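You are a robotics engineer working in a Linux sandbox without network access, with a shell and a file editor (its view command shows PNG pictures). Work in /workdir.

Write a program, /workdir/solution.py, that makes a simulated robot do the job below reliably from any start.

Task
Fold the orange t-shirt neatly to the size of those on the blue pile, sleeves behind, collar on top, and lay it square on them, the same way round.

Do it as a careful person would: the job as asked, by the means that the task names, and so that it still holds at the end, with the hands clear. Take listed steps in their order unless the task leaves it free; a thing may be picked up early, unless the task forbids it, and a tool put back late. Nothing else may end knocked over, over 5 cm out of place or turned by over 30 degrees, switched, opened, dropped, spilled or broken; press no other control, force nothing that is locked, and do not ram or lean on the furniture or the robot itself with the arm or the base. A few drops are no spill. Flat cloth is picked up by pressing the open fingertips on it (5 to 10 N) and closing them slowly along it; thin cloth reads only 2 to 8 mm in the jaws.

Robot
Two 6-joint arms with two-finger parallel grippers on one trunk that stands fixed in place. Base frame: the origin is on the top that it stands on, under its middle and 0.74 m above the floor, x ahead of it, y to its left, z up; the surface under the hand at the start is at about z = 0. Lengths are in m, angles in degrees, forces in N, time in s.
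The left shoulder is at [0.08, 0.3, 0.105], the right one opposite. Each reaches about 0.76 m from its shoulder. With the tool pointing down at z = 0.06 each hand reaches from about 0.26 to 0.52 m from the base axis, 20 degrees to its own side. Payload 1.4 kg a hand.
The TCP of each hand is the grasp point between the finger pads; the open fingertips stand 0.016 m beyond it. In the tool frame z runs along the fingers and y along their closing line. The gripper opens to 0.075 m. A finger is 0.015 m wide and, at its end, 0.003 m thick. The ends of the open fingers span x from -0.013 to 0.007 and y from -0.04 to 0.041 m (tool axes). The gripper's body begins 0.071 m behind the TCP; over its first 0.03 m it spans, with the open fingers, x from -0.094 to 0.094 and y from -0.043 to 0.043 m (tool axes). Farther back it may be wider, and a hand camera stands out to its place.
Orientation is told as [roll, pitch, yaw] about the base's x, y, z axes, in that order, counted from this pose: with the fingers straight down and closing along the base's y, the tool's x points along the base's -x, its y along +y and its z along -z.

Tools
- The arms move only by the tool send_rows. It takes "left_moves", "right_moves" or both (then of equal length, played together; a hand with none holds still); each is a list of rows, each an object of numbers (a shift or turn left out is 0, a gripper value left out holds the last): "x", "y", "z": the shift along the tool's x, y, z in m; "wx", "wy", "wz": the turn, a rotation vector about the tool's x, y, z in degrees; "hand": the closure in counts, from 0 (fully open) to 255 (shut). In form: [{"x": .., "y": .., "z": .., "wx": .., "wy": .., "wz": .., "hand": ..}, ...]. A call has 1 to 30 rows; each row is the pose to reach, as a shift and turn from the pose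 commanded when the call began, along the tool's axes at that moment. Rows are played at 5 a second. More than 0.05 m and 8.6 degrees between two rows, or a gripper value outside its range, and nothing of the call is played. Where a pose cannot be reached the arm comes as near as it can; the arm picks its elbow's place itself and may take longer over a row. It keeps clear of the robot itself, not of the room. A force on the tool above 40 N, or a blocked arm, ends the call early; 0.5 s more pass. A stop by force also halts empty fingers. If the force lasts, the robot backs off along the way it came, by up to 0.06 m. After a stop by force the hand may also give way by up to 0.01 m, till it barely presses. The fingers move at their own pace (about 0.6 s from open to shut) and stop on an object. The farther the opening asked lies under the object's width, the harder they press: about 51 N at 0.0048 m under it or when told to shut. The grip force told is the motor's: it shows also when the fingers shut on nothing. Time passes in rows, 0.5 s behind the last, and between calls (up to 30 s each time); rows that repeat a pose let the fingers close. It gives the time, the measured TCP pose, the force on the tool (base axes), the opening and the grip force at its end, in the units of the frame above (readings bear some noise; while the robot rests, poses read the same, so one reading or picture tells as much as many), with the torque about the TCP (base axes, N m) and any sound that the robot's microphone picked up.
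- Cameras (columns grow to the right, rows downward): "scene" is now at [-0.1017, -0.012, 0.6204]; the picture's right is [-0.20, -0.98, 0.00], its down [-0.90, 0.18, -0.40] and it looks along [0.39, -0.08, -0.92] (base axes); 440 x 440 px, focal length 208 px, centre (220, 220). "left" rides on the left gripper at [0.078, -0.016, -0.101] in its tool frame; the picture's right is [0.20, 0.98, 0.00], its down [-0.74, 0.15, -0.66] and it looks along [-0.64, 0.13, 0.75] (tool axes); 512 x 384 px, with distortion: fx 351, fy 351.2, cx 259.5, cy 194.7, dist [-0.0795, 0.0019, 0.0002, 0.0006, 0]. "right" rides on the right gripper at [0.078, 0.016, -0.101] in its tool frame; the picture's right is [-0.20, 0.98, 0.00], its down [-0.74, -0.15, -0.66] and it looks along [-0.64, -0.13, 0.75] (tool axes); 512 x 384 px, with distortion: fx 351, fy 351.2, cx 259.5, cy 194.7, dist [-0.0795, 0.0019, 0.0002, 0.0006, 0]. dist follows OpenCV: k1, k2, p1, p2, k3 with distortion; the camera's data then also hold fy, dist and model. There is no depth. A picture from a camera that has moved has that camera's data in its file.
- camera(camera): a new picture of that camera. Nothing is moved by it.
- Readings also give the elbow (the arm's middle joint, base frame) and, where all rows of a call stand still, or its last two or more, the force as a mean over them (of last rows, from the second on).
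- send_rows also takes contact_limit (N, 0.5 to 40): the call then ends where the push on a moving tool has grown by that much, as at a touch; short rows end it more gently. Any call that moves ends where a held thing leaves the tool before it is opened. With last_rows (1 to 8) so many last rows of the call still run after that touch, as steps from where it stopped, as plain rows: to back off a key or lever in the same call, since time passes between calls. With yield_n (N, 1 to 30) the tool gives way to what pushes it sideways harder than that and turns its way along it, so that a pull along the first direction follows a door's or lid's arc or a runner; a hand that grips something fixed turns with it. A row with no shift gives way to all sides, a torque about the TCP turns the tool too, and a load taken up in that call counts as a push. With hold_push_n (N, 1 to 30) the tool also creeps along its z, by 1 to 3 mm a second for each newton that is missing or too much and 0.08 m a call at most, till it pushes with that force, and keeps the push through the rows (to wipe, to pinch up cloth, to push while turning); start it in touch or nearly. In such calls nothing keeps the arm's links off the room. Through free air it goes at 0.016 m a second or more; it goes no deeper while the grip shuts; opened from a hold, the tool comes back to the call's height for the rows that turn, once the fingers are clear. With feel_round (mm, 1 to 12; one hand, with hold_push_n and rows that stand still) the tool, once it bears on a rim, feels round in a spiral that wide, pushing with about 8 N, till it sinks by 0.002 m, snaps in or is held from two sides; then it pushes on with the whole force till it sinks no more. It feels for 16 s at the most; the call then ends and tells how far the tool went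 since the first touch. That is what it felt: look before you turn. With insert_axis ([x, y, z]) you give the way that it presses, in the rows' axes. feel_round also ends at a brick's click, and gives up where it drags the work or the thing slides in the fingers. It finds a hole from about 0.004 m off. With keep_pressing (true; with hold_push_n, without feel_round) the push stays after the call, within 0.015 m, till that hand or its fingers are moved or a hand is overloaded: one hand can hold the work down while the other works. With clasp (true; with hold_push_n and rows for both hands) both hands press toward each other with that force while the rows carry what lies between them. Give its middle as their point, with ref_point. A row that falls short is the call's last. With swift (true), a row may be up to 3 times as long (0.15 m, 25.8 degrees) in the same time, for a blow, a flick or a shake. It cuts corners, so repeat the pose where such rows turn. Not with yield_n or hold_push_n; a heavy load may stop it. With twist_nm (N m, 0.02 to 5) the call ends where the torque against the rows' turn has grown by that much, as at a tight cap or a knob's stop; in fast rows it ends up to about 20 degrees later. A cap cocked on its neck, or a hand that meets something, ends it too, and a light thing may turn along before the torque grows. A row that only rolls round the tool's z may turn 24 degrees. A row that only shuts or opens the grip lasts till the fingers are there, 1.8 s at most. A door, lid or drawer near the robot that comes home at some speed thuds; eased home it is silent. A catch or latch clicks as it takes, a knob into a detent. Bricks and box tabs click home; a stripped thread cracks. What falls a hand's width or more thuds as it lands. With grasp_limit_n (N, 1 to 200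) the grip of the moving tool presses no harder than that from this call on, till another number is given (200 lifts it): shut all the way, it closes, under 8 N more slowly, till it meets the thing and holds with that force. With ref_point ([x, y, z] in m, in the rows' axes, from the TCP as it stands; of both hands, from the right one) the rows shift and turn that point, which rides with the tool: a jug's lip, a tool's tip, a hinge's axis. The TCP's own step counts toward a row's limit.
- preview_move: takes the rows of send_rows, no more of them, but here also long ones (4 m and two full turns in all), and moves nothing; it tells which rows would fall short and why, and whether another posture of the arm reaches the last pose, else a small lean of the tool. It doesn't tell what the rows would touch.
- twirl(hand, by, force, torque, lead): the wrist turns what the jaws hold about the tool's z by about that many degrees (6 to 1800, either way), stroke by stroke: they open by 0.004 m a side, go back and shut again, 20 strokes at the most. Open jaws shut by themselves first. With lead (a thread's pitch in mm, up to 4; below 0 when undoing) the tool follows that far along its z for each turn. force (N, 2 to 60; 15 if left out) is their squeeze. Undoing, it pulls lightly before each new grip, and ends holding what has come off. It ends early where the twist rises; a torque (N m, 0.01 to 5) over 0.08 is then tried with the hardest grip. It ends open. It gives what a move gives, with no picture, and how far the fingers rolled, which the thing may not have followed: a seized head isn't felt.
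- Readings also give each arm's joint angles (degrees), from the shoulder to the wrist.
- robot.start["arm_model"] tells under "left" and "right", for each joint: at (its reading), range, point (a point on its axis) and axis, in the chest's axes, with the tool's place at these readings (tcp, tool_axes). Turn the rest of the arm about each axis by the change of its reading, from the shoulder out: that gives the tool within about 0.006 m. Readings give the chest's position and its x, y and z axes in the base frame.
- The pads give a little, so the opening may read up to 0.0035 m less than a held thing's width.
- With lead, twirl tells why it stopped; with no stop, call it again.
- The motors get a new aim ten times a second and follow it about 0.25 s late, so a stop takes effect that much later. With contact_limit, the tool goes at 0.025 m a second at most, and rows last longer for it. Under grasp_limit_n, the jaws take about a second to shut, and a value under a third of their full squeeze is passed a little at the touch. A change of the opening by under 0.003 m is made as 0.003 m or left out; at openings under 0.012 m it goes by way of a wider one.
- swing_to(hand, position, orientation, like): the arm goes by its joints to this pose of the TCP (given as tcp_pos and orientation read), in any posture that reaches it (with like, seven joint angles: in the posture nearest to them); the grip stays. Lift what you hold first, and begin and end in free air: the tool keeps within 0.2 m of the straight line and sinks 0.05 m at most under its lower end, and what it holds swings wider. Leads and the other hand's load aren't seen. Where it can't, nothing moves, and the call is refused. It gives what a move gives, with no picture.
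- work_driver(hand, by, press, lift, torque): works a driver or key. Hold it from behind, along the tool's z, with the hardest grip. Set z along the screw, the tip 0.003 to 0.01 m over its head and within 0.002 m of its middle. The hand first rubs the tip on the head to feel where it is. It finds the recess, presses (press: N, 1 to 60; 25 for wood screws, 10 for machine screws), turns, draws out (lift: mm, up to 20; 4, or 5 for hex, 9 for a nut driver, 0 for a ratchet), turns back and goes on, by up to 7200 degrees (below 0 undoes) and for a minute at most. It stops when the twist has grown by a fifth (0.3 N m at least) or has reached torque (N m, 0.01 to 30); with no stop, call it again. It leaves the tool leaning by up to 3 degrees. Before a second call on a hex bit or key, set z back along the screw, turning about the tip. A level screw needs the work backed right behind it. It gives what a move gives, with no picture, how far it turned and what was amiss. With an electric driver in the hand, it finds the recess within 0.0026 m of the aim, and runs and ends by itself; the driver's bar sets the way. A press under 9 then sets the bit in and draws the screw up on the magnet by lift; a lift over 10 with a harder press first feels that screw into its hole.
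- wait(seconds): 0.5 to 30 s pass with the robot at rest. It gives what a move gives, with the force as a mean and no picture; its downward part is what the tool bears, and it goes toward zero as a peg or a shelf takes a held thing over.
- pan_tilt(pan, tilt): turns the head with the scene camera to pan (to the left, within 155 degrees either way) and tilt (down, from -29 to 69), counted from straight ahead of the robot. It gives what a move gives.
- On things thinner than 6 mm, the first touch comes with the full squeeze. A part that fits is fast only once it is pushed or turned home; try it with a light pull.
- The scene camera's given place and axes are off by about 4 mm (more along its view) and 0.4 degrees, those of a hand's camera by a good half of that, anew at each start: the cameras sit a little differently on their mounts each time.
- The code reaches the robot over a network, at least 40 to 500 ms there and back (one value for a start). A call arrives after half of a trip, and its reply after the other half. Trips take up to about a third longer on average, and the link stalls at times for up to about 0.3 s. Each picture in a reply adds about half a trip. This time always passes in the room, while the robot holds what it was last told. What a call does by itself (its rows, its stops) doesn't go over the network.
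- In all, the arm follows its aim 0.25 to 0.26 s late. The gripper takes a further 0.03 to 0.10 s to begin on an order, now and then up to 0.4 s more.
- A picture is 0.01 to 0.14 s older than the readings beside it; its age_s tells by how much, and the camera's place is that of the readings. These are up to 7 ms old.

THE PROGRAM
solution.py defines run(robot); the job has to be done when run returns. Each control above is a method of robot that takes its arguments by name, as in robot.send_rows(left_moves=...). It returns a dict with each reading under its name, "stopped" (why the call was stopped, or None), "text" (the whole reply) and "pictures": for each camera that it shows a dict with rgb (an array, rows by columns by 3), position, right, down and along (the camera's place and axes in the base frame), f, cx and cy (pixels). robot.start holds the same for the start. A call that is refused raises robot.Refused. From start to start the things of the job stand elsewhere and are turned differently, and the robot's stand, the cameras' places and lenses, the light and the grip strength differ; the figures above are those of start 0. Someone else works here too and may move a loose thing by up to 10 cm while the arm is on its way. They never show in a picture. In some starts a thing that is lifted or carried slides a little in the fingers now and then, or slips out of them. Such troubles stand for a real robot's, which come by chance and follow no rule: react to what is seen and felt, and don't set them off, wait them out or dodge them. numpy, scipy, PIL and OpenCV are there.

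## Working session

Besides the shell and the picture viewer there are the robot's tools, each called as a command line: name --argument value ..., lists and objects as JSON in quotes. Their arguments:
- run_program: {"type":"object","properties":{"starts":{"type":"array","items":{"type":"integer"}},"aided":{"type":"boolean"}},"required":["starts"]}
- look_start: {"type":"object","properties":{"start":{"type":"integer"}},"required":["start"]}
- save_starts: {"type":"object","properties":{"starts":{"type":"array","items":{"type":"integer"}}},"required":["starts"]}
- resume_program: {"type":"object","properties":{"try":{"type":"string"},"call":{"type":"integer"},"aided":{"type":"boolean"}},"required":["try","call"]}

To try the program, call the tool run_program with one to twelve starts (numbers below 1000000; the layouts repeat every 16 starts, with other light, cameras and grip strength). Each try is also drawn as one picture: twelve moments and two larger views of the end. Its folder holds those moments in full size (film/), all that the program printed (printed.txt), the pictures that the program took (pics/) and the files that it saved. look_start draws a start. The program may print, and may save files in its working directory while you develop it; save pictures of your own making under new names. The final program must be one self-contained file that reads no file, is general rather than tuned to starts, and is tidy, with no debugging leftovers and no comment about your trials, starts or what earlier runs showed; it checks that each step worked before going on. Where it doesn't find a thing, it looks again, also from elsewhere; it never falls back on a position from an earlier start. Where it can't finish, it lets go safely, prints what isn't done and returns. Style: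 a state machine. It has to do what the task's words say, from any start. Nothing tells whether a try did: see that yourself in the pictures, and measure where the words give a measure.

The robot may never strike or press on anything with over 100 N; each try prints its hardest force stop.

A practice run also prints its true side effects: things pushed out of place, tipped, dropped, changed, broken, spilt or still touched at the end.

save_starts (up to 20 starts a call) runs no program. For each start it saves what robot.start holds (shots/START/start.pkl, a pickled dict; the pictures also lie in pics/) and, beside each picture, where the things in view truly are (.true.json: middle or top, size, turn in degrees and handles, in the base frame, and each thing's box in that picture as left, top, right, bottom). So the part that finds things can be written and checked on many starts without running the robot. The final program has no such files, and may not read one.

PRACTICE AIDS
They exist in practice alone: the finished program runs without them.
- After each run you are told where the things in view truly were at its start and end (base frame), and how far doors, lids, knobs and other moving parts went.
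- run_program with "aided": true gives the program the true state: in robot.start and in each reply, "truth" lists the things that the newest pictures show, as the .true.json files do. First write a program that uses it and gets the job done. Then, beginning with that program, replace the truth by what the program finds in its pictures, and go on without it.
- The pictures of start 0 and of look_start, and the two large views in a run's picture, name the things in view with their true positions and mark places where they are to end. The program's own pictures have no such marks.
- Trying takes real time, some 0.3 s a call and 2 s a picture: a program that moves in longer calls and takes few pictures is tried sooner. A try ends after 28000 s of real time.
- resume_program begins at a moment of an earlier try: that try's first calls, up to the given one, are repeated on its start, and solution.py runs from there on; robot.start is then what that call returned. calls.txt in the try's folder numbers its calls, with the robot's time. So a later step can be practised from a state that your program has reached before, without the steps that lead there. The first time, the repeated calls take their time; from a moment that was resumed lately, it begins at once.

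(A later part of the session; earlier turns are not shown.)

View /tmp/all.png

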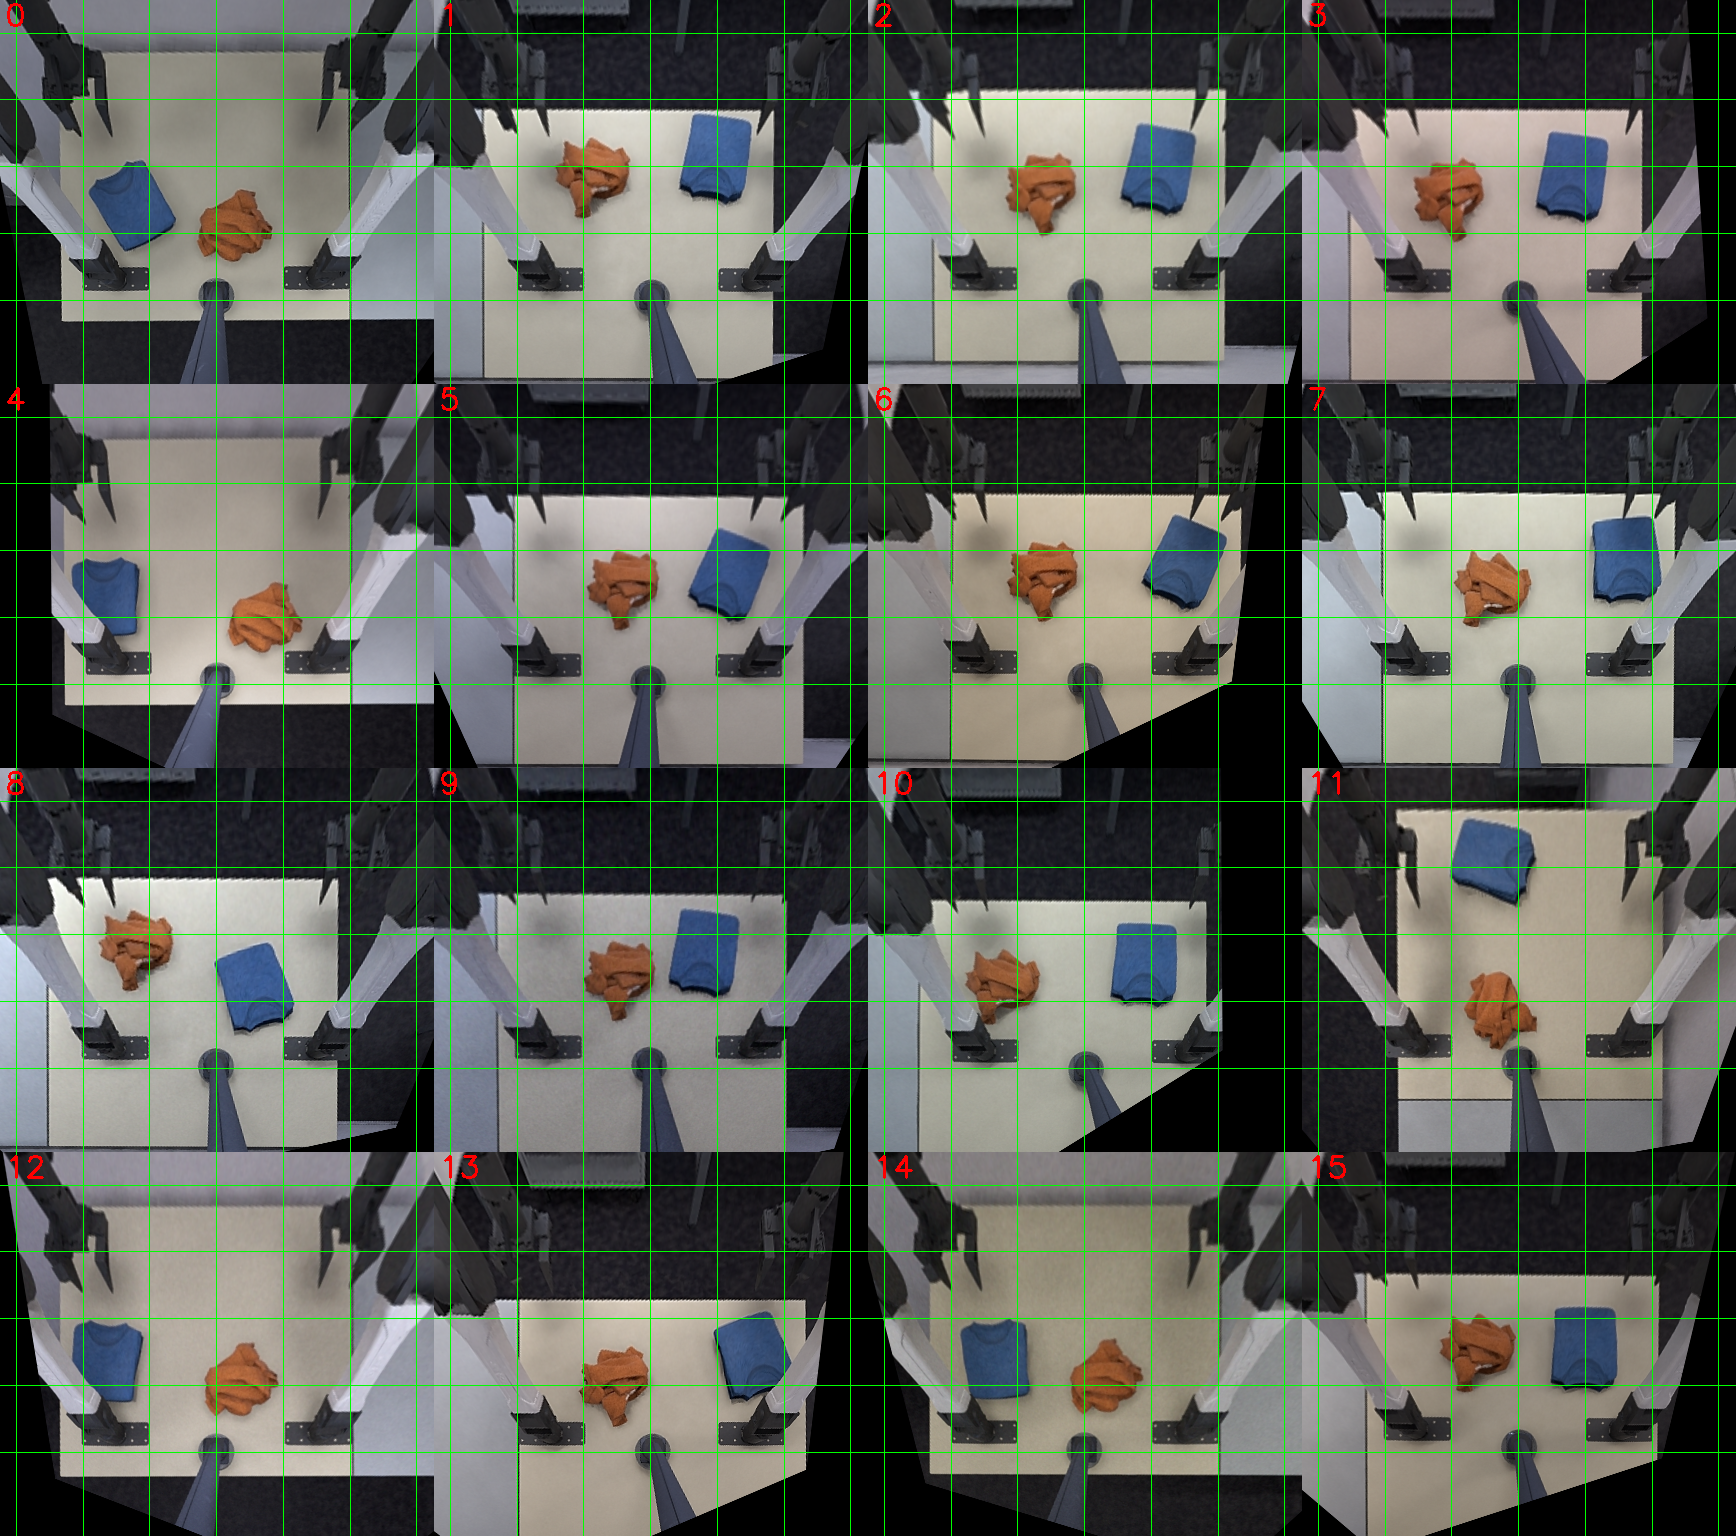

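```bash
cd /workdir; cat > dev/kin.py <<'E'
import numpy as np
from scipy.spatial.transform import Rotation as Rot
R0=np.diag([-1.,1.,-1.])
def rpy2R(o): return Rot.from_euler('xyz',o,degrees=True).as_matrix()@R0
def R2rpy(R): return Rot.from_matrix(R@R0).as_euler('xyz',degrees=True)
def rod(a,t):
    K=np.array([[0,-a[2],a[1]],[a[2],0,-a[0]],[-a[1],a[0],0]])
    return np.eye(3)+np.sin(t)*K+(1-np.cos(t))*K@K
class Chain:
    def __init__(s,m,chest):
        k=[0,1,3,4,5,6]
        s.q0=np.radians(np.array(m['at'])[k]); s.lim=np.radians(np.array(m['range'])[k])
        s.pt=np.array(m['point'])[k]+chest; s.ax=np.array(m['axis'])[k]; s.ax/=np.linalg.norm(s.ax,axis=1)[:,None]
        s.p=np.array(m['tcp'])+chest; s.R=np.array(m['tool_axes']).T
    def fk(s,q):
        R=np.eye(3);t=np.zeros(3);P=[];A=[]
        for i in range(6):
            P.append(R@s.pt[i]+t);A.append(R@s.ax[i])
            r=rod(s.ax[i],q[i]-s.q0[i]); t=t+R@(s.pt[i]-r@s.pt[i]); R=R@r
        return R@s.p+t,R@s.R,np.array(P),np.array(A)
    def ik(s,p,R,q=None):
        q=s.q0.copy() if q is None else q.copy()
        for it in range(60):
            pp,RR,P,A=s.fk(q)
            e=np.r_[p-pp,0.2*Rot.from_matrix(R@RR.T).as_rotvec()]
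            if np.linalg.norm(e)<2e-4:break
            J=np.vstack([np.cross(A,pp-P).T,0.2*A.T])
            dq=np.linalg.solve(J.T@J+1e-4*np.eye(6),J.T@e)
            dq*=min(1,0.4/np.abs(dq).max())
            q=np.clip(q+dq,s.lim[:,0],s.lim[:,1])
        return q,np.linalg.norm(e)
if __name__=='__main__':
    import pickle
    d=pickle.load(open('shots/0/start.pkl','rb'))
    c=Chain(d['arm_model']['right'],np.array(d['chest position']))
    q=np.radians([0,0,90,0,90,0]); p,R,P,A=c.fk(q); print(p.round(4),R.round(3),P.round(4),A.round(3),sep='\n')
    c2=Chain(d['arm_model']['left'],np.array(d['chest position']))
    p,R,P,A=c2.fk(q); print(p.round(4),R.round(3),P.round(4),A.round(3),sep='\n')
    rs=np.arange(0.05,0.8,0.05)
    print('z   ',' '.join('%8.2f'%r for r in rs))
    for z in [0.015,0.06,0.1,0.15,0.2,0.25,0.3,0.4,0.5,0.6,0.7]:
        row=[]
        for r in rs:
            ok=[t for t in range(-30,140,10) if c.ik(np.array([0.06+r,-0.3,z]),rpy2R([0,-t,0]))[1]<1e-3]
            row.append('%3d..%3d'%(min(ok),max(ok)) if ok else '   --   ')
        print('%.2f'%z,' '.join(row))
E
python3 dev/kin.py
```

```text
[ 0.5651 -0.3     0.385 ]
[[ 0. -0.  1.]
 [ 0.  1.  0.]
 [-1. -0.  0.]]
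[[ 0.0599 -0.3     0.0641]
 [ 0.0799 -0.2999  0.105 ]
 [ 0.0799 -0.3     0.369 ]
 [ 0.3248 -0.3     0.429 ]
 [ 0.3988 -0.3     0.4686]
 [ 0.4341 -0.3     0.429 ]]
[[ 0.  0.  1.]
 [-0.  1.  0.]
 [-0.  1.  0.]
 [-0.  1. -0.]
 [ 0. -0. -1.]
 [ 1.  0.  0.]]
[0.5651 0.2999 0.385 ]
[[-0.  0.  1.]
 [-0.  1. -0.]
 [-1. -0. -0.]]
[[0.0599 0.3    0.0641]
 [0.0799 0.2999 0.105 ]
 [0.0799 0.3    0.3691]
 [0.3249 0.3    0.429 ]
 [0.3989 0.3    0.4684]
 [0.4342 0.3    0.4289]]
[[ 0.  0. -1.]
 [ 0.  1.  0.]
 [ 0.  1. -0.]
 [ 0.  1. -0.]
 [ 0. -0.  1.]
 [-1.  0.  0.]]
z        0.05     0.10     0.15     0.20     0.25     0.30     0.35     0.40     0.45     0.50     0.55     0.60     0.65     0.70     0.75
0.01 -30.. 20 -30.. 30 -30.. 50 -30.. 50 -30.. 50 -20.. 60 -20.. 70 -10.. 80   0.. 80  10.. 80  20.. 90  30..100  50..100  60..130  80..110
0.06 -30.. 30 -30.. 40 -30.. 50 -30.. 60 -20.. 60 -20.. 70 -10.. 80   0.. 80  10.. 90  20.. 90  30.. 90  40..100  50..110  60..120  80..120
0.10 -20.. 40 -30.. 50 -30.. 60 -20.. 70 -20.. 70 -10.. 80   0.. 90   0.. 90  10.. 90  20.. 90  30..100  40..100  50..110  60..120  80..120
0.15  30.. 50   0.. 50   0.. 60   0.. 70   0.. 90   0.. 90  10..100  10..100  20..100  30..100  40..100  50..110  60..110  70..130  90..120
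0.20  50.. 60  30.. 60  20.. 70  10.. 80  10..100  10..100  10..110  20..100  30..100  30..110  40..110  50..110  60..120  80..130  90..120
0.25  60.. 70  40.. 70  30.. 80  20.. 90  20..110  20..110  20..110  30..110  30..110  40..110  50..120  60..120  70..130  80..130 100..120
0.30  60.. 80  50.. 90  40.. 90  40..100  30..120  30..120  30..120  40..120  40..120  50..120  60..120  70..130  80..130  90..130 110..120
0.40  80..100  70..110  60..120  60..130  60..130  50..130  60..130  60..130  60..130  70..130  80..130  80..130  90..130 110..130    --   
0.50  90..130  90..130  80..130  80..130  80..130  80..130  80..130  80..130  90..130  90..130 100..130 110..130 120..130    --       --   
0.60 110..130 110..130 100..130 100..130 100..130 100..130 100..130 100..130 110..130 110..130 120..130    --       --       --       --   
0.70 130..130 130..130 130..130 120..130 120..130 120..130 130..130 130..130    --       --       --       --       --       --       --   
```

```bash
cd /workdir; cat > dev/lib0.py <<'E'
import numpy as np, time, pickle, cv2
from scipy.spatial.transform import Rotation as Rot, Slerp
from kin import *
BASE={'left':np.array([0.06,0.3]),'right':np.array([0.06,-0.3])}
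def radial(h,p,tilt,roll=0.):
    az=np.degrees(np.arctan2(p[1]-BASE[h][1],p[0]-BASE[h][0]))
    return rpy2R([0,-tilt,az])@Rot.from_euler('z',roll,degrees=True).as_matrix()
class Bot:
    def __init__(s,robot):
        s.r=robot; s.last=robot.start
        s.cmd={h:s.pose(h) for h in BASE}
        s.hand={h:0 for h in BASE}
    def pose(s,h): return np.array(s.last[h+'_tcp_pos']),rpy2R(s.last[h+'_orientation'])
    def show(s,tag):
        l=s.last
        print(tag,'t',l['clock'],'wall %.0f'%(time.time()%100000),'stop',l['stopped'],'pics',list(l.get('pictures',{})))
        for h in BASE:
            print('   ',h,l[h+'_tcp_pos'],l[h+'_orientation'],'cmd',s.cmd[h][0].round(4),R2rpy(s.cmd[h][1]).round(1),'F',l[h+'_ft_force'],'w',l[h+'_gripper_width'],l[h+'_grip_force'])
    def swing(s,h,p,R):
        s.last=s.r.swing_to(hand=h,position=[float(v) for v in p],orientation=[float(v) for v in R2rpy(R)]); s.cmd[h]=(np.array(p),R); s.show('swing')
    def rows(s,paths,**kw):
        n=max(len(v) for v in paths.values())
        for k in range(0,n,30):
            a={}
            for h,path in paths.items():
                p0,Q=s.cmd[h]; rows=[]
                for i in range(k,min(n,k+30)):
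                    p,R,g=path[min(i,len(path)-1)]
                    d=Q.T@(p-p0); w=Rot.from_matrix(Q.T@R).as_rotvec(degrees=True)
                    r=dict(zip(['x','y','z','wx','wy','wz'],map(float,[*d,*w])))
                    if g is not None: r['hand']=float(g)
                    rows.append(r)
                a[h+'_moves']=rows; s.cmd[h]=(p,R)
            s.last=s.r.send_rows(**a,**kw)
        s.show('rows')
    def line(s,a,b,n,g=None):
        sl=Slerp([0,1],Rot.from_matrix([a[1],b[1]]))
        return [(a[0]+(np.array(b[0])-a[0])*t,sl(t).as_matrix(),g) for t in np.arange(1,n+1)/n]
    def move(s,step=0.04,g=None,**T):
        n=1
        for h,(p,R) in T.items():
            n=max(n,int(np.ceil(np.linalg.norm(p-s.cmd[h][0])/step)),int(np.ceil(np.degrees(Rot.from_matrix(R@s.cmd[h][1].T).magnitude())/8)))
        s.rows({h:s.line(s.cmd[h],T[h],n,g) for h in T})
    def cam(s,c):
        r=s.r.camera(camera=c); print('cam',c,'wall %.0f'%(time.time()%100000),r.get('clock')); return r
E
cat > solution.py <<'E'
import sys,os; sys.path.insert(0,'/workdir/dev')
from lib0 import *
def run(robot):
    print(os.getcwd())
    b=Bot(robot); b.show('start')
    print(robot.start.get('truth'))
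    r=robot.pan_tilt(pan=0,tilt=62); print(r['text'],list(r.get('pictures',{})))
    c=np.array([0.285,0.068,0.03])
    p=np.array([0.33,0.12,0.22]); b.swing('left',p,radial('left',p,25))
    b.cam('left')
    p=np.array([0.28,-0.25,0.25]); b.swing('right',p,radial('right',p,35))
    r=b.cam('right'); print(r['text']); print(r.keys())
    p=np.array([0.285,0.068,0.12]); R=radial('left',p,0); b.move(left=(p,R))
    p=np.array([0.285,0.068,0.03]); b.move(left=(p,R),step=0.02)
    print(b.last['text'])
    b.rows({'left':[(p,R,g) for g in (80,160,255,255)]})
    b.cam('left')
    p=np.array([0.35,0.05,0.5]); b.move(left=(p,radial('left',p,90)))
    b.cam('scene'); b.cam('left'); b.cam('right')
    print(b.last.get('truth'))
E
```

```text
(no output)
```

run_program --starts '[5]' --aided true

```text
start 5: the program ran to its end; ended at 14 s after 13 calls; force stops 0; side effects: trial tee is still touched; picture: runs/003_start5/film.png
truly, at the start (base frame, m): orange t-shirt middle [0.285, 0.068, 0.028], its own corners (two of the hem, then the upper outer ends) [[0.35, 0.059, 0.002], [0.31, 0.142, 0.002], [0.276, 0.164, 0.001], [0.34, -0.007, 0.001]], the middle of its top edge [0.184, 0.075, 0.002], 20% lying open; folded blue t-shirt middle [0.315, -0.233, 0.031], turned 67.0 degrees; folded blue t-shirt middle [0.306, -0.238, 0.01], turned 64.0 degrees
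truly, at the end (base frame, m): orange t-shirt middle [0.369, 0.024, 0.477], its own corners (two of the hem, then the upper outer ends) [[0.391, -0.01, 0.508], [0.408, 0.042, 0.442], [0.412, 0.053, 0.406], [0.423, -0.028, 0.462]], the middle of its top edge [0.398, -0.018, 0.358], 10% lying open; folded blue t-shirt middle [0.315, -0.233, 0.031], turned 67.0 degrees; folded blue t-shirt middle [0.306, -0.238, 0.01], turned 64.0 degrees
md [0.285 0.068 0.03 ] [  0.    0.  -45.9] F [4.7, -3.6, 4.9] w 0.075 0.0
    right [0.2797, -0.2499, 0.2505] [0.3, -34.9, 12.4] cmd [ 0.28 -0.25  0.25] [  0.  -35.   12.8] F [0.1, 0.7, -0.7] w 0.075 0.0
clock: 7.4
left_tcp_pos: [0.2862, 0.0686, 0.0374]
left_orientation: [0.0, -0.7, -45.6]
left_ft_force: [4.7, -3.6, 4.9]
left_moment: [0.07, 0.05, 0.08]
left_gripper_width: 0.075
left_grip_force: 0.0
left_joint angles: [45.7, 22.8, 0.0, 97.1, 59.4, 90.0, 0.1]
left_elbow: [0.145, 0.212, 0.3479]
right_tcp_pos: [0.2797, -0.2499, 0.2505]
right_orientation: [0.3, -34.9, 12.4]
right_ft_force: [0.1, 0.7, -0.7]
right_moment: [0.0, 0.02, -0.04]
right_gripper_width: 0.075
right_grip_force: 0.0
right_joint angles: [12.7, -25.3, 0.0, 98.3, 72.2, 89.9, 0.3]
right_elbow: [-0.0301, -0.3198, 0.344]
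left joints allow a turn about the tool's z of: [120.0, -120.0]
chest position: [-0.0001, 0.0, 0.105]
chest axes: [[1.0, 0.0, 0.0], [0.0, 1.0, 0.0], [0.0, 0.0, 1.0]]
head pan, tilt: [0.1, 62.0]
rows t 10.0 wall 55364 stop None pics []
    left [0.2861, 0.068, 0.0369] [0.0, -0.5, -46.1] cmd [0.285 0.068 0.03 ] [  0.    0.  -45.9] F [1.7, -1.6, 4.4] w 0.0167 49.6
    right [0.2797, -0.2499, 0.2505] [0.3, -34.9, 12.4] cmd [ 0.28 -0.25  0.25] [  0.  -35.   12.8] F [0.1, -0.5, -0.5] w 0.075 0.1
cam left wall 55367 None
rows t 13.2 wall 55400 stop None pics []
/workdir/dev/lib0.py:35: UserWarning: Gimbal lock detected. Setting third angle to zero since it is not possible to uniquely determine all angles.
  s.show('rows')
    left [0.3489, 0.0477, 0.4928] [5.7, -88.5, -47.3] cmd [0.35 0.05 0.5 ] [-40.8 -90.    0. ] F [1.3, -1.1, 5.2] w 0.016 50.0
    right [0.2797, -0.2499, 0.2505] [0.3, -34.9, 12.4] cmd [ 0.28 -0.25  0.25] [  0.  -35.   12.8] F [0.3, -0.5, 0.2] w 0.075 0.1
cam scene wall 55402 None
cam left wall 55405 None
cam right wall 55407 None
[{'name': 'orange t-shirt', 'centre': [0.369, 0.024, 0.477], 'corners': [[0.434, -0.017, 0.467], [0.396, 0.081, 0.414], [0.321, 0.062, 0.508], [0.351, -0.061, 0.476]], 'top_z': 0.575, 'own_corners': [[0.391, -0.01, 0.508], [0.408, 0.042, 0.442], [0.412, 0.053, 0.405], [0.423, -0.027, 0.461]], 'lies_open': 0.1, 'neck': [0.399, -0.019, 0.359]}, {'name': 'folded blue t-shirt', 'centre': [0.315, -0.233, 0.031], 'size': [0.189, 0.229, 0.021], 'yaw': 67.0, 'tilt': 0, 'foot_top_z': [0.021, 0.042]}, {'name': 'folded blue t-shirt', 'centre': [0.306, -0.238, 0.01], 'size': [0.189, 0.229, 0.021], 'yaw': 64.0, 'tilt': 0, 'foot_top_z': [-0.002, 0.022]}]
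```

```bash
cd /workdir/runs/003_start5; ls -R . | head -40; cat calls.txt; grep -v "^left_\|^right_\|^chest" printed.txt | cut -c1-200 | head -60
```

```text
.:
calls.txt
film
film.png
pics
printed.txt
solution.py

./film:
00_0s.png
01_0s.png
02_6s.png
03_6s.png
04_6s.png
05_13s.png
06_13s.png
07_13s.png
08_13s.png
09_13s.png
10_14s.png
11_14s.png

./pics:
000_left.json
000_left.png
000_right.json
000_right.png
000_scene.json
000_scene.png
003_left.json
003_left.png
005_right.json
005_right.png
010_left.json
010_left.png
013_scene.json
013_scene.png
014_left.json
014_left.png
015_right.json
1 1.2 s pan_tilt
2 2.4 s swing_to
3 2.5 s camera
4 4.1 s swing_to
5 4.2 s camera
6 5.8 s send_rows
7 7.4 s send_rows
8 10.0 s send_rows
9 10.1 s camera
10 13.2 s send_rows
11 13.4 s camera
12 13.6 s camera
13 13.8 s camera
/workdir/runs/003_start5
start t 0.0 wall 55329 stop None pics ['scene', 'right', 'left']
    left [0.3979, 0.2962, 0.1127] [-0.3, 1.0, 0.1] cmd [0.3979 0.2962 0.1127] [-0.3  1.   0.1] F [-1.4, 0.3, -0.6] w 0.075 0.0
    right [0.3996, -0.2964, 0.119] [0.3, 1.5, -0.1] cmd [ 0.3996 -0.2964  0.119 ] [ 0.3  1.5 -0.1] F [0.0, -0.3, -0.8] w 0.075 0.0
[{'name': 'orange t-shirt', 'centre': [0.285, 0.068, 0.028], 'corners': [[0.386, 0.004, 0.013], [0.286, 0.18, 0.011], [0.163, 0.101, 0.008], [0.295, -0.031, 0.038]], 'top_z': 0.073, 'own_corners': [[0
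clock: 1.2
head pan, tilt: [0.1, 62.0] []
swing t 2.4 wall 55330 stop None pics []
    left [0.3312, 0.1175, 0.2225] [-0.6, -25.6, -33.5] cmd [0.33 0.12 0.22] [  0.  -25.  -33.7] F [0.1, -0.9, -0.5] w 0.075 0.0
    right [0.3997, -0.2962, 0.1189] [0.3, 1.5, -0.1] cmd [ 0.3996 -0.2964  0.119 ] [ 0.3  1.5 -0.1] F [1.5, 0.9, 0.5] w 0.075 0.0
cam left wall 55332 None
swing t 4.1 wall 55333 stop None pics []
    left [0.3312, 0.1174, 0.2224] [-0.6, -25.6, -33.5] cmd [0.33 0.12 0.22] [  0.  -25.  -33.7] F [-0.3, -1.2, 1.6] w 0.075 0.1
    right [0.2796, -0.2499, 0.2505] [0.3, -34.9, 12.4] cmd [ 0.28 -0.25  0.25] [  0.  -35.   12.8] F [0.0, 0.0, -1.0] w 0.075 0.0
cam right wall 55334 None
taken
dict_keys(['stopped', 'text', 'taken', 'truth', 'pictures'])
rows t 5.8 wall 55335 stop None pics []
    left [0.2848, 0.0698, 0.1179] [-0.1, -0.1, -45.5] cmd [0.285 0.068 0.12 ] [  0.    0.  -45.9] F [-2.0, 3.9, -1.2] w 0.075 0.1
    right [0.2797, -0.25, 0.2505] [0.3, -34.9, 12.4] cmd [ 0.28 -0.25  0.25] [  0.  -35.   12.8] F [-0.4, -0.2, 0.1] w 0.075 0.1
rows t 7.4 wall 55341 stop None pics []
    left [0.2862, 0.0686, 0.0374] [0.0, -0.7, -45.6] cmd [0.285 0.068 0.03 ] [  0.    0.  -45.9] F [4.7, -3.6, 4.9] w 0.075 0.0
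    right [0.2797, -0.2499, 0.2505] [0.3, -34.9, 12.4] cmd [ 0.28 -0.25  0.25] [  0.  -35.   12.8] F [0.1, 0.7, -0.7] w 0.075 0.0
clock: 7.4
left joints allow a turn about the tool's z of: [120.0, -120.0]
head pan, tilt: [0.1, 62.0]
rows t 10.0 wall 55364 stop None pics []
    left [0.2861, 0.068, 0.0369] [0.0, -0.5, -46.1] cmd [0.285 0.068 0.03 ] [  0.    0.  -45.9] F [1.7, -1.6, 4.4] w 0.0167 49.6
    right [0.2797, -0.2499, 0.2505] [0.3, -34.9, 12.4] cmd [ 0.28 -0.25  0.25] [  0.  -35.   12.8] F [0.1, -0.5, -0.5] w 0.075 0.1
cam left wall 55367 None
rows t 13.2 wall 55400 stop None pics []
/workdir/dev/lib0.py:35: UserWarning: Gimbal lock detected. Setting third angle to zero since it is not possible to uniquely determine all angles.
  s.show('rows')
    left [0.3489, 0.0477, 0.4928] [5.7, -88.5, -47.3] cmd [0.35 0.05 0.5 ] [-40.8 -90.    0. ] F [1.3, -1.1, 5.2] w 0.016 50.0
    right [0.2797, -0.2499, 0.2505] [0.3, -34.9, 12.4] cmd [ 0.28 -0.25  0.25] [  0.  -35.   12.8] F [0.3, -0.5, 0.2] w 0.075 0.1
cam scene wall 55402 None
cam left wall 55405 None
cam right wall 55407 None
[{'name': 'orange t-shirt', 'centre': [0.369, 0.024, 0.477], 'corners': [[0.434, -0.017, 0.467], [0.396, 0.081, 0.414], [0.321, 0.062, 0.508], [0.351, -0.061, 0.476]], 'top_z': 0.575, 'own_corners': [
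```

View /workdir/runs/003_start5/film.png

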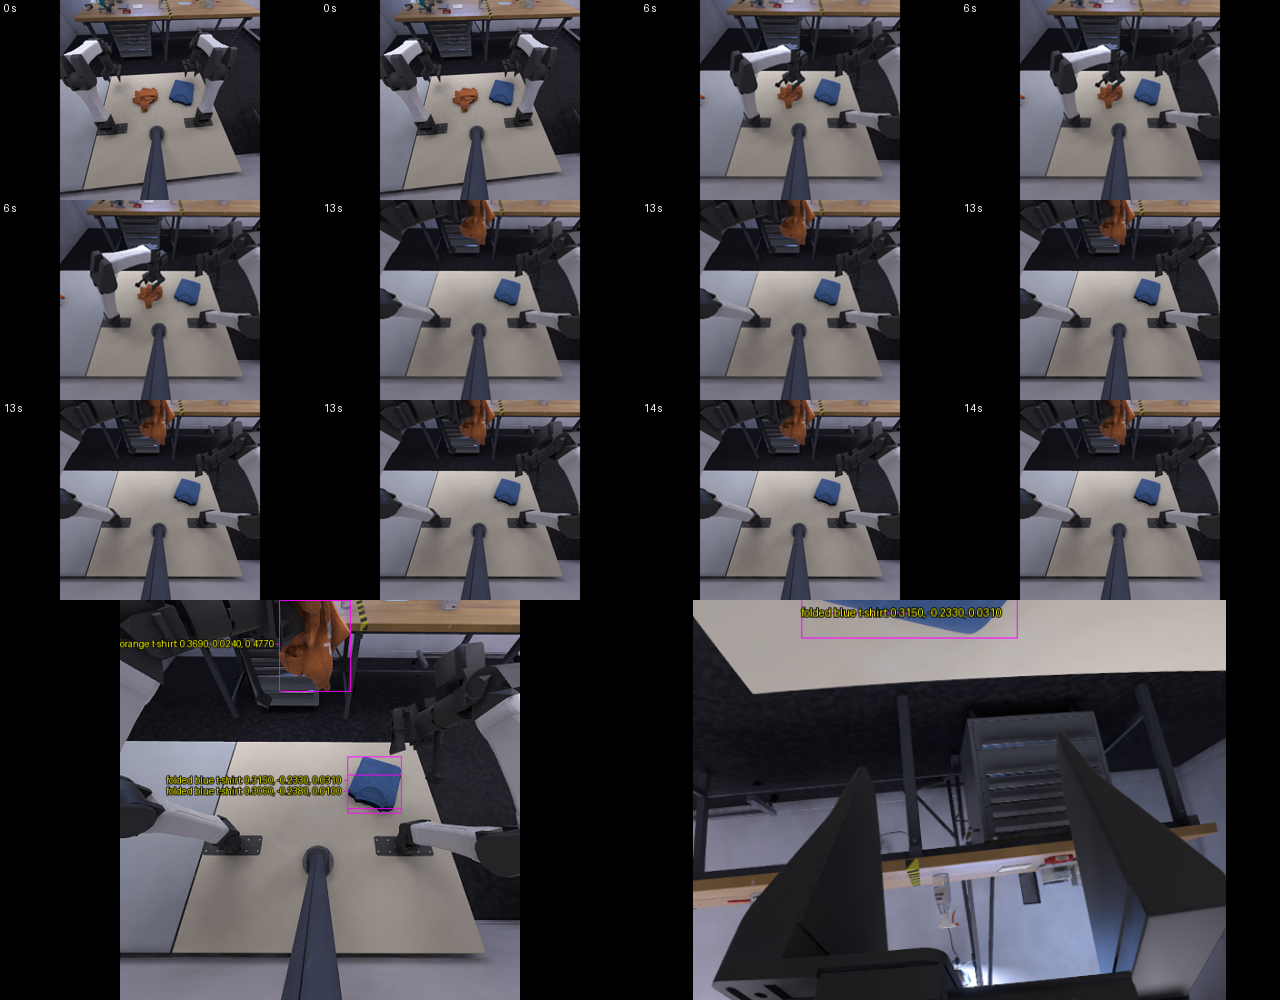

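```bash
cd /workdir/runs/003_start5/pics; python3 -c "
import cv2,numpy as np
a=[cv2.imread(f) for f in ['003_left.png','010_left.png','014_left.png','005_right.png']]
a=[cv2.resize(x[::-1,::-1],None,fx=1.6,fy=1.6,interpolation=cv2.INTER_CUBIC) for x in a]
cv2.imwrite('/tmp/a.png',np.vstack([np.hstack(a[:2]),np.hstack(a[2:])]))"
```

```text
(no output)
```

View /tmp/a.png

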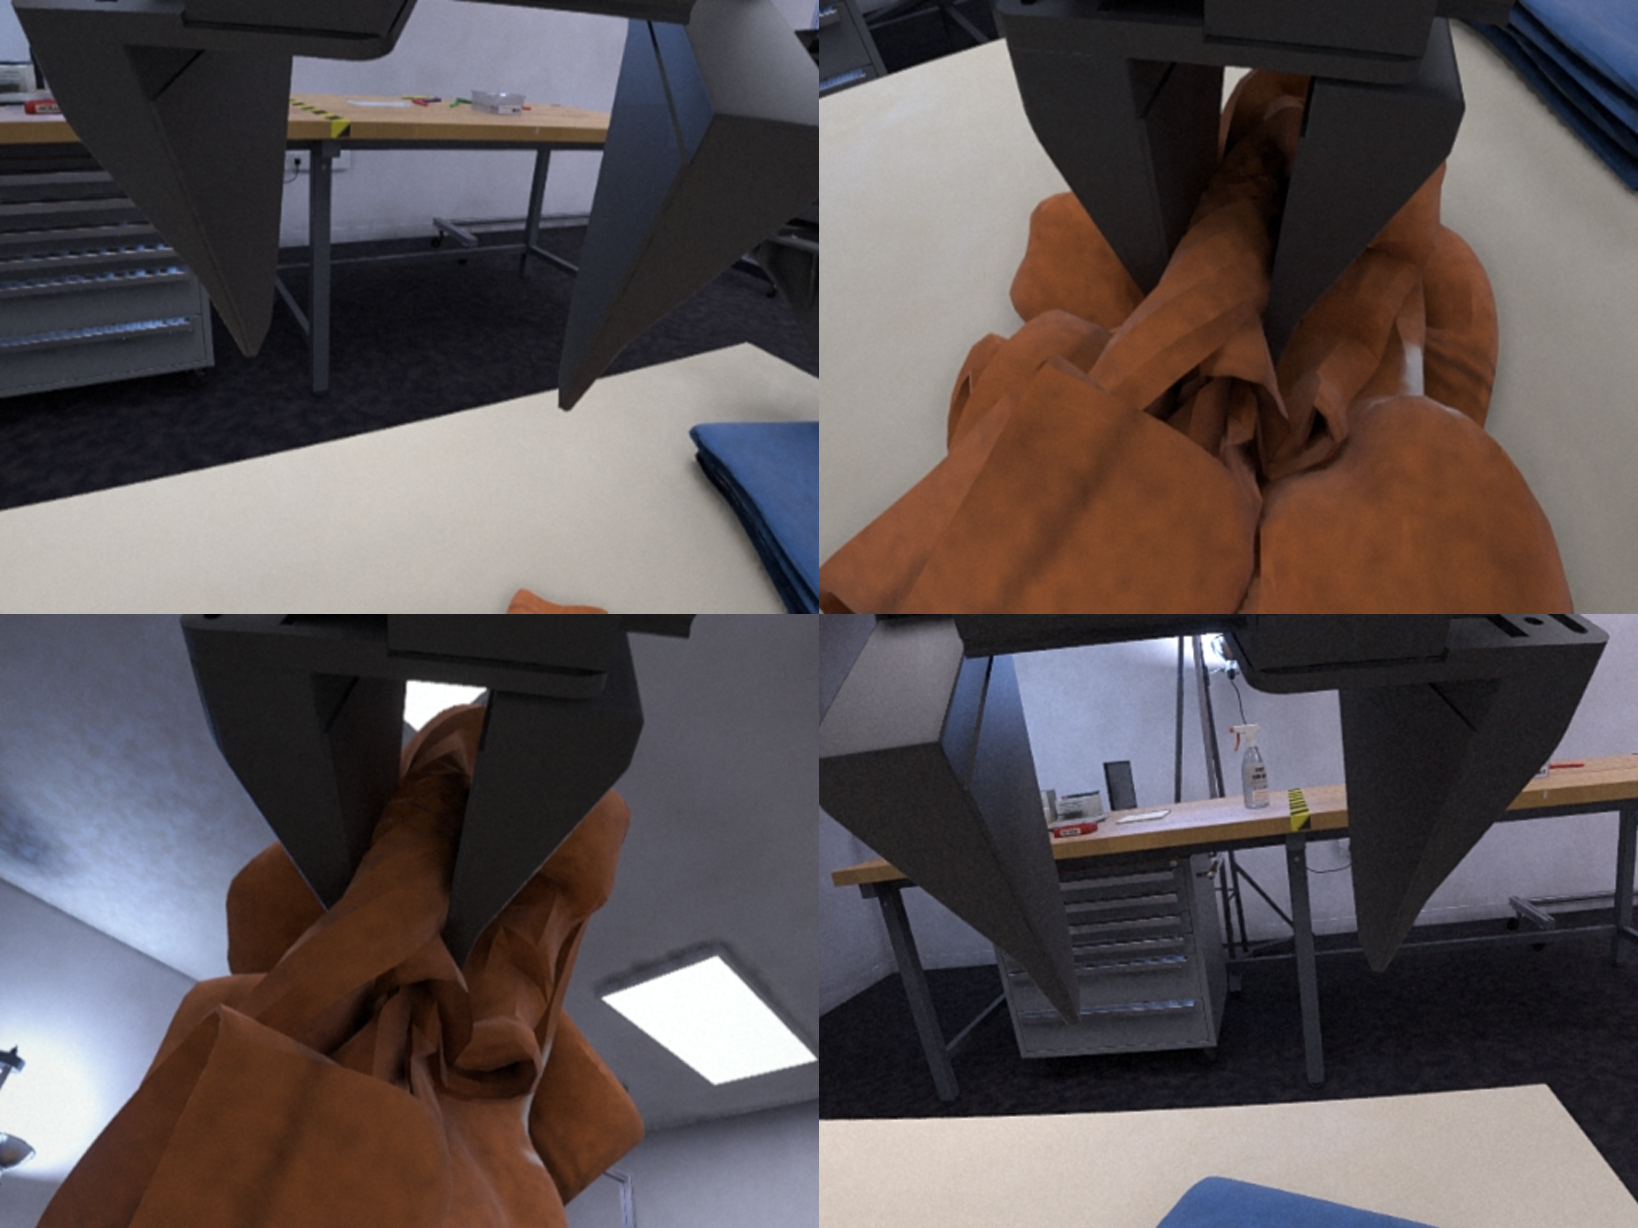

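```bash
cd /workdir; cat > solution.py <<'E'
import sys,os,warnings; sys.path.insert(0,'/workdir/dev'); warnings.simplefilter('ignore')
from lib0 import *
def tr(b,tag):
    t=[x for x in b.cam('scene')['truth'] if 'orange' in x['name']]
    print(tag,t)
def run(robot):
    st=int(os.getcwd().split('start')[-1])
    b=Bot(robot); b.show('start')
    T=[x for x in robot.start['truth'] if 'orange' in x['name']][0]
    c=np.array(T['centre']); oc=np.array(T['own_corners']); neck=np.array(T['neck'])
    g={5:neck,9:oc[2],15:oc[1],7:c}[st].copy()
    d=c-g; d[2]=0
    if st!=7: g=g+d/np.linalg.norm(d)*0.015; g[2]=0.012
    else: g[2]=0.07
    robot.pan_tilt(pan=0,tilt=45)
    p=np.array([0.25,-0.4,0.2]); b.swing('right',p,radial('right',p,35))
    R=radial('left',g,0)
    p=g.copy(); p[2]=0.12; b.swing('left',p,R)
    b.rows({'left':b.line(b.cmd['left'],(g,R),6,g=100)+[(g,R,100)]})
    b.cam('left')
    b.rows({'left':[(g,R,k) for k in (150,200,255)]})
    b.cam('left')
    p=np.array([0.38,0.1,0.62]); b.move(left=(p,radial('left',p,110)))
    tr(b,'lifted')
    p,R=b.cmd['left']
    b.rows({'left':[(p+[0,0,dz],R,None) for dz in (-.12,0,-.12,0,-.12,0,0)]},swift=True)
    tr(b,'shaken')
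    p=np.array([0.36,-0.25,0.35]); b.swing('right',p,rpy2R([0,-50,90]))
    b.cam('right')
    tr(b,'end')
E
```

```text
(no output)
```

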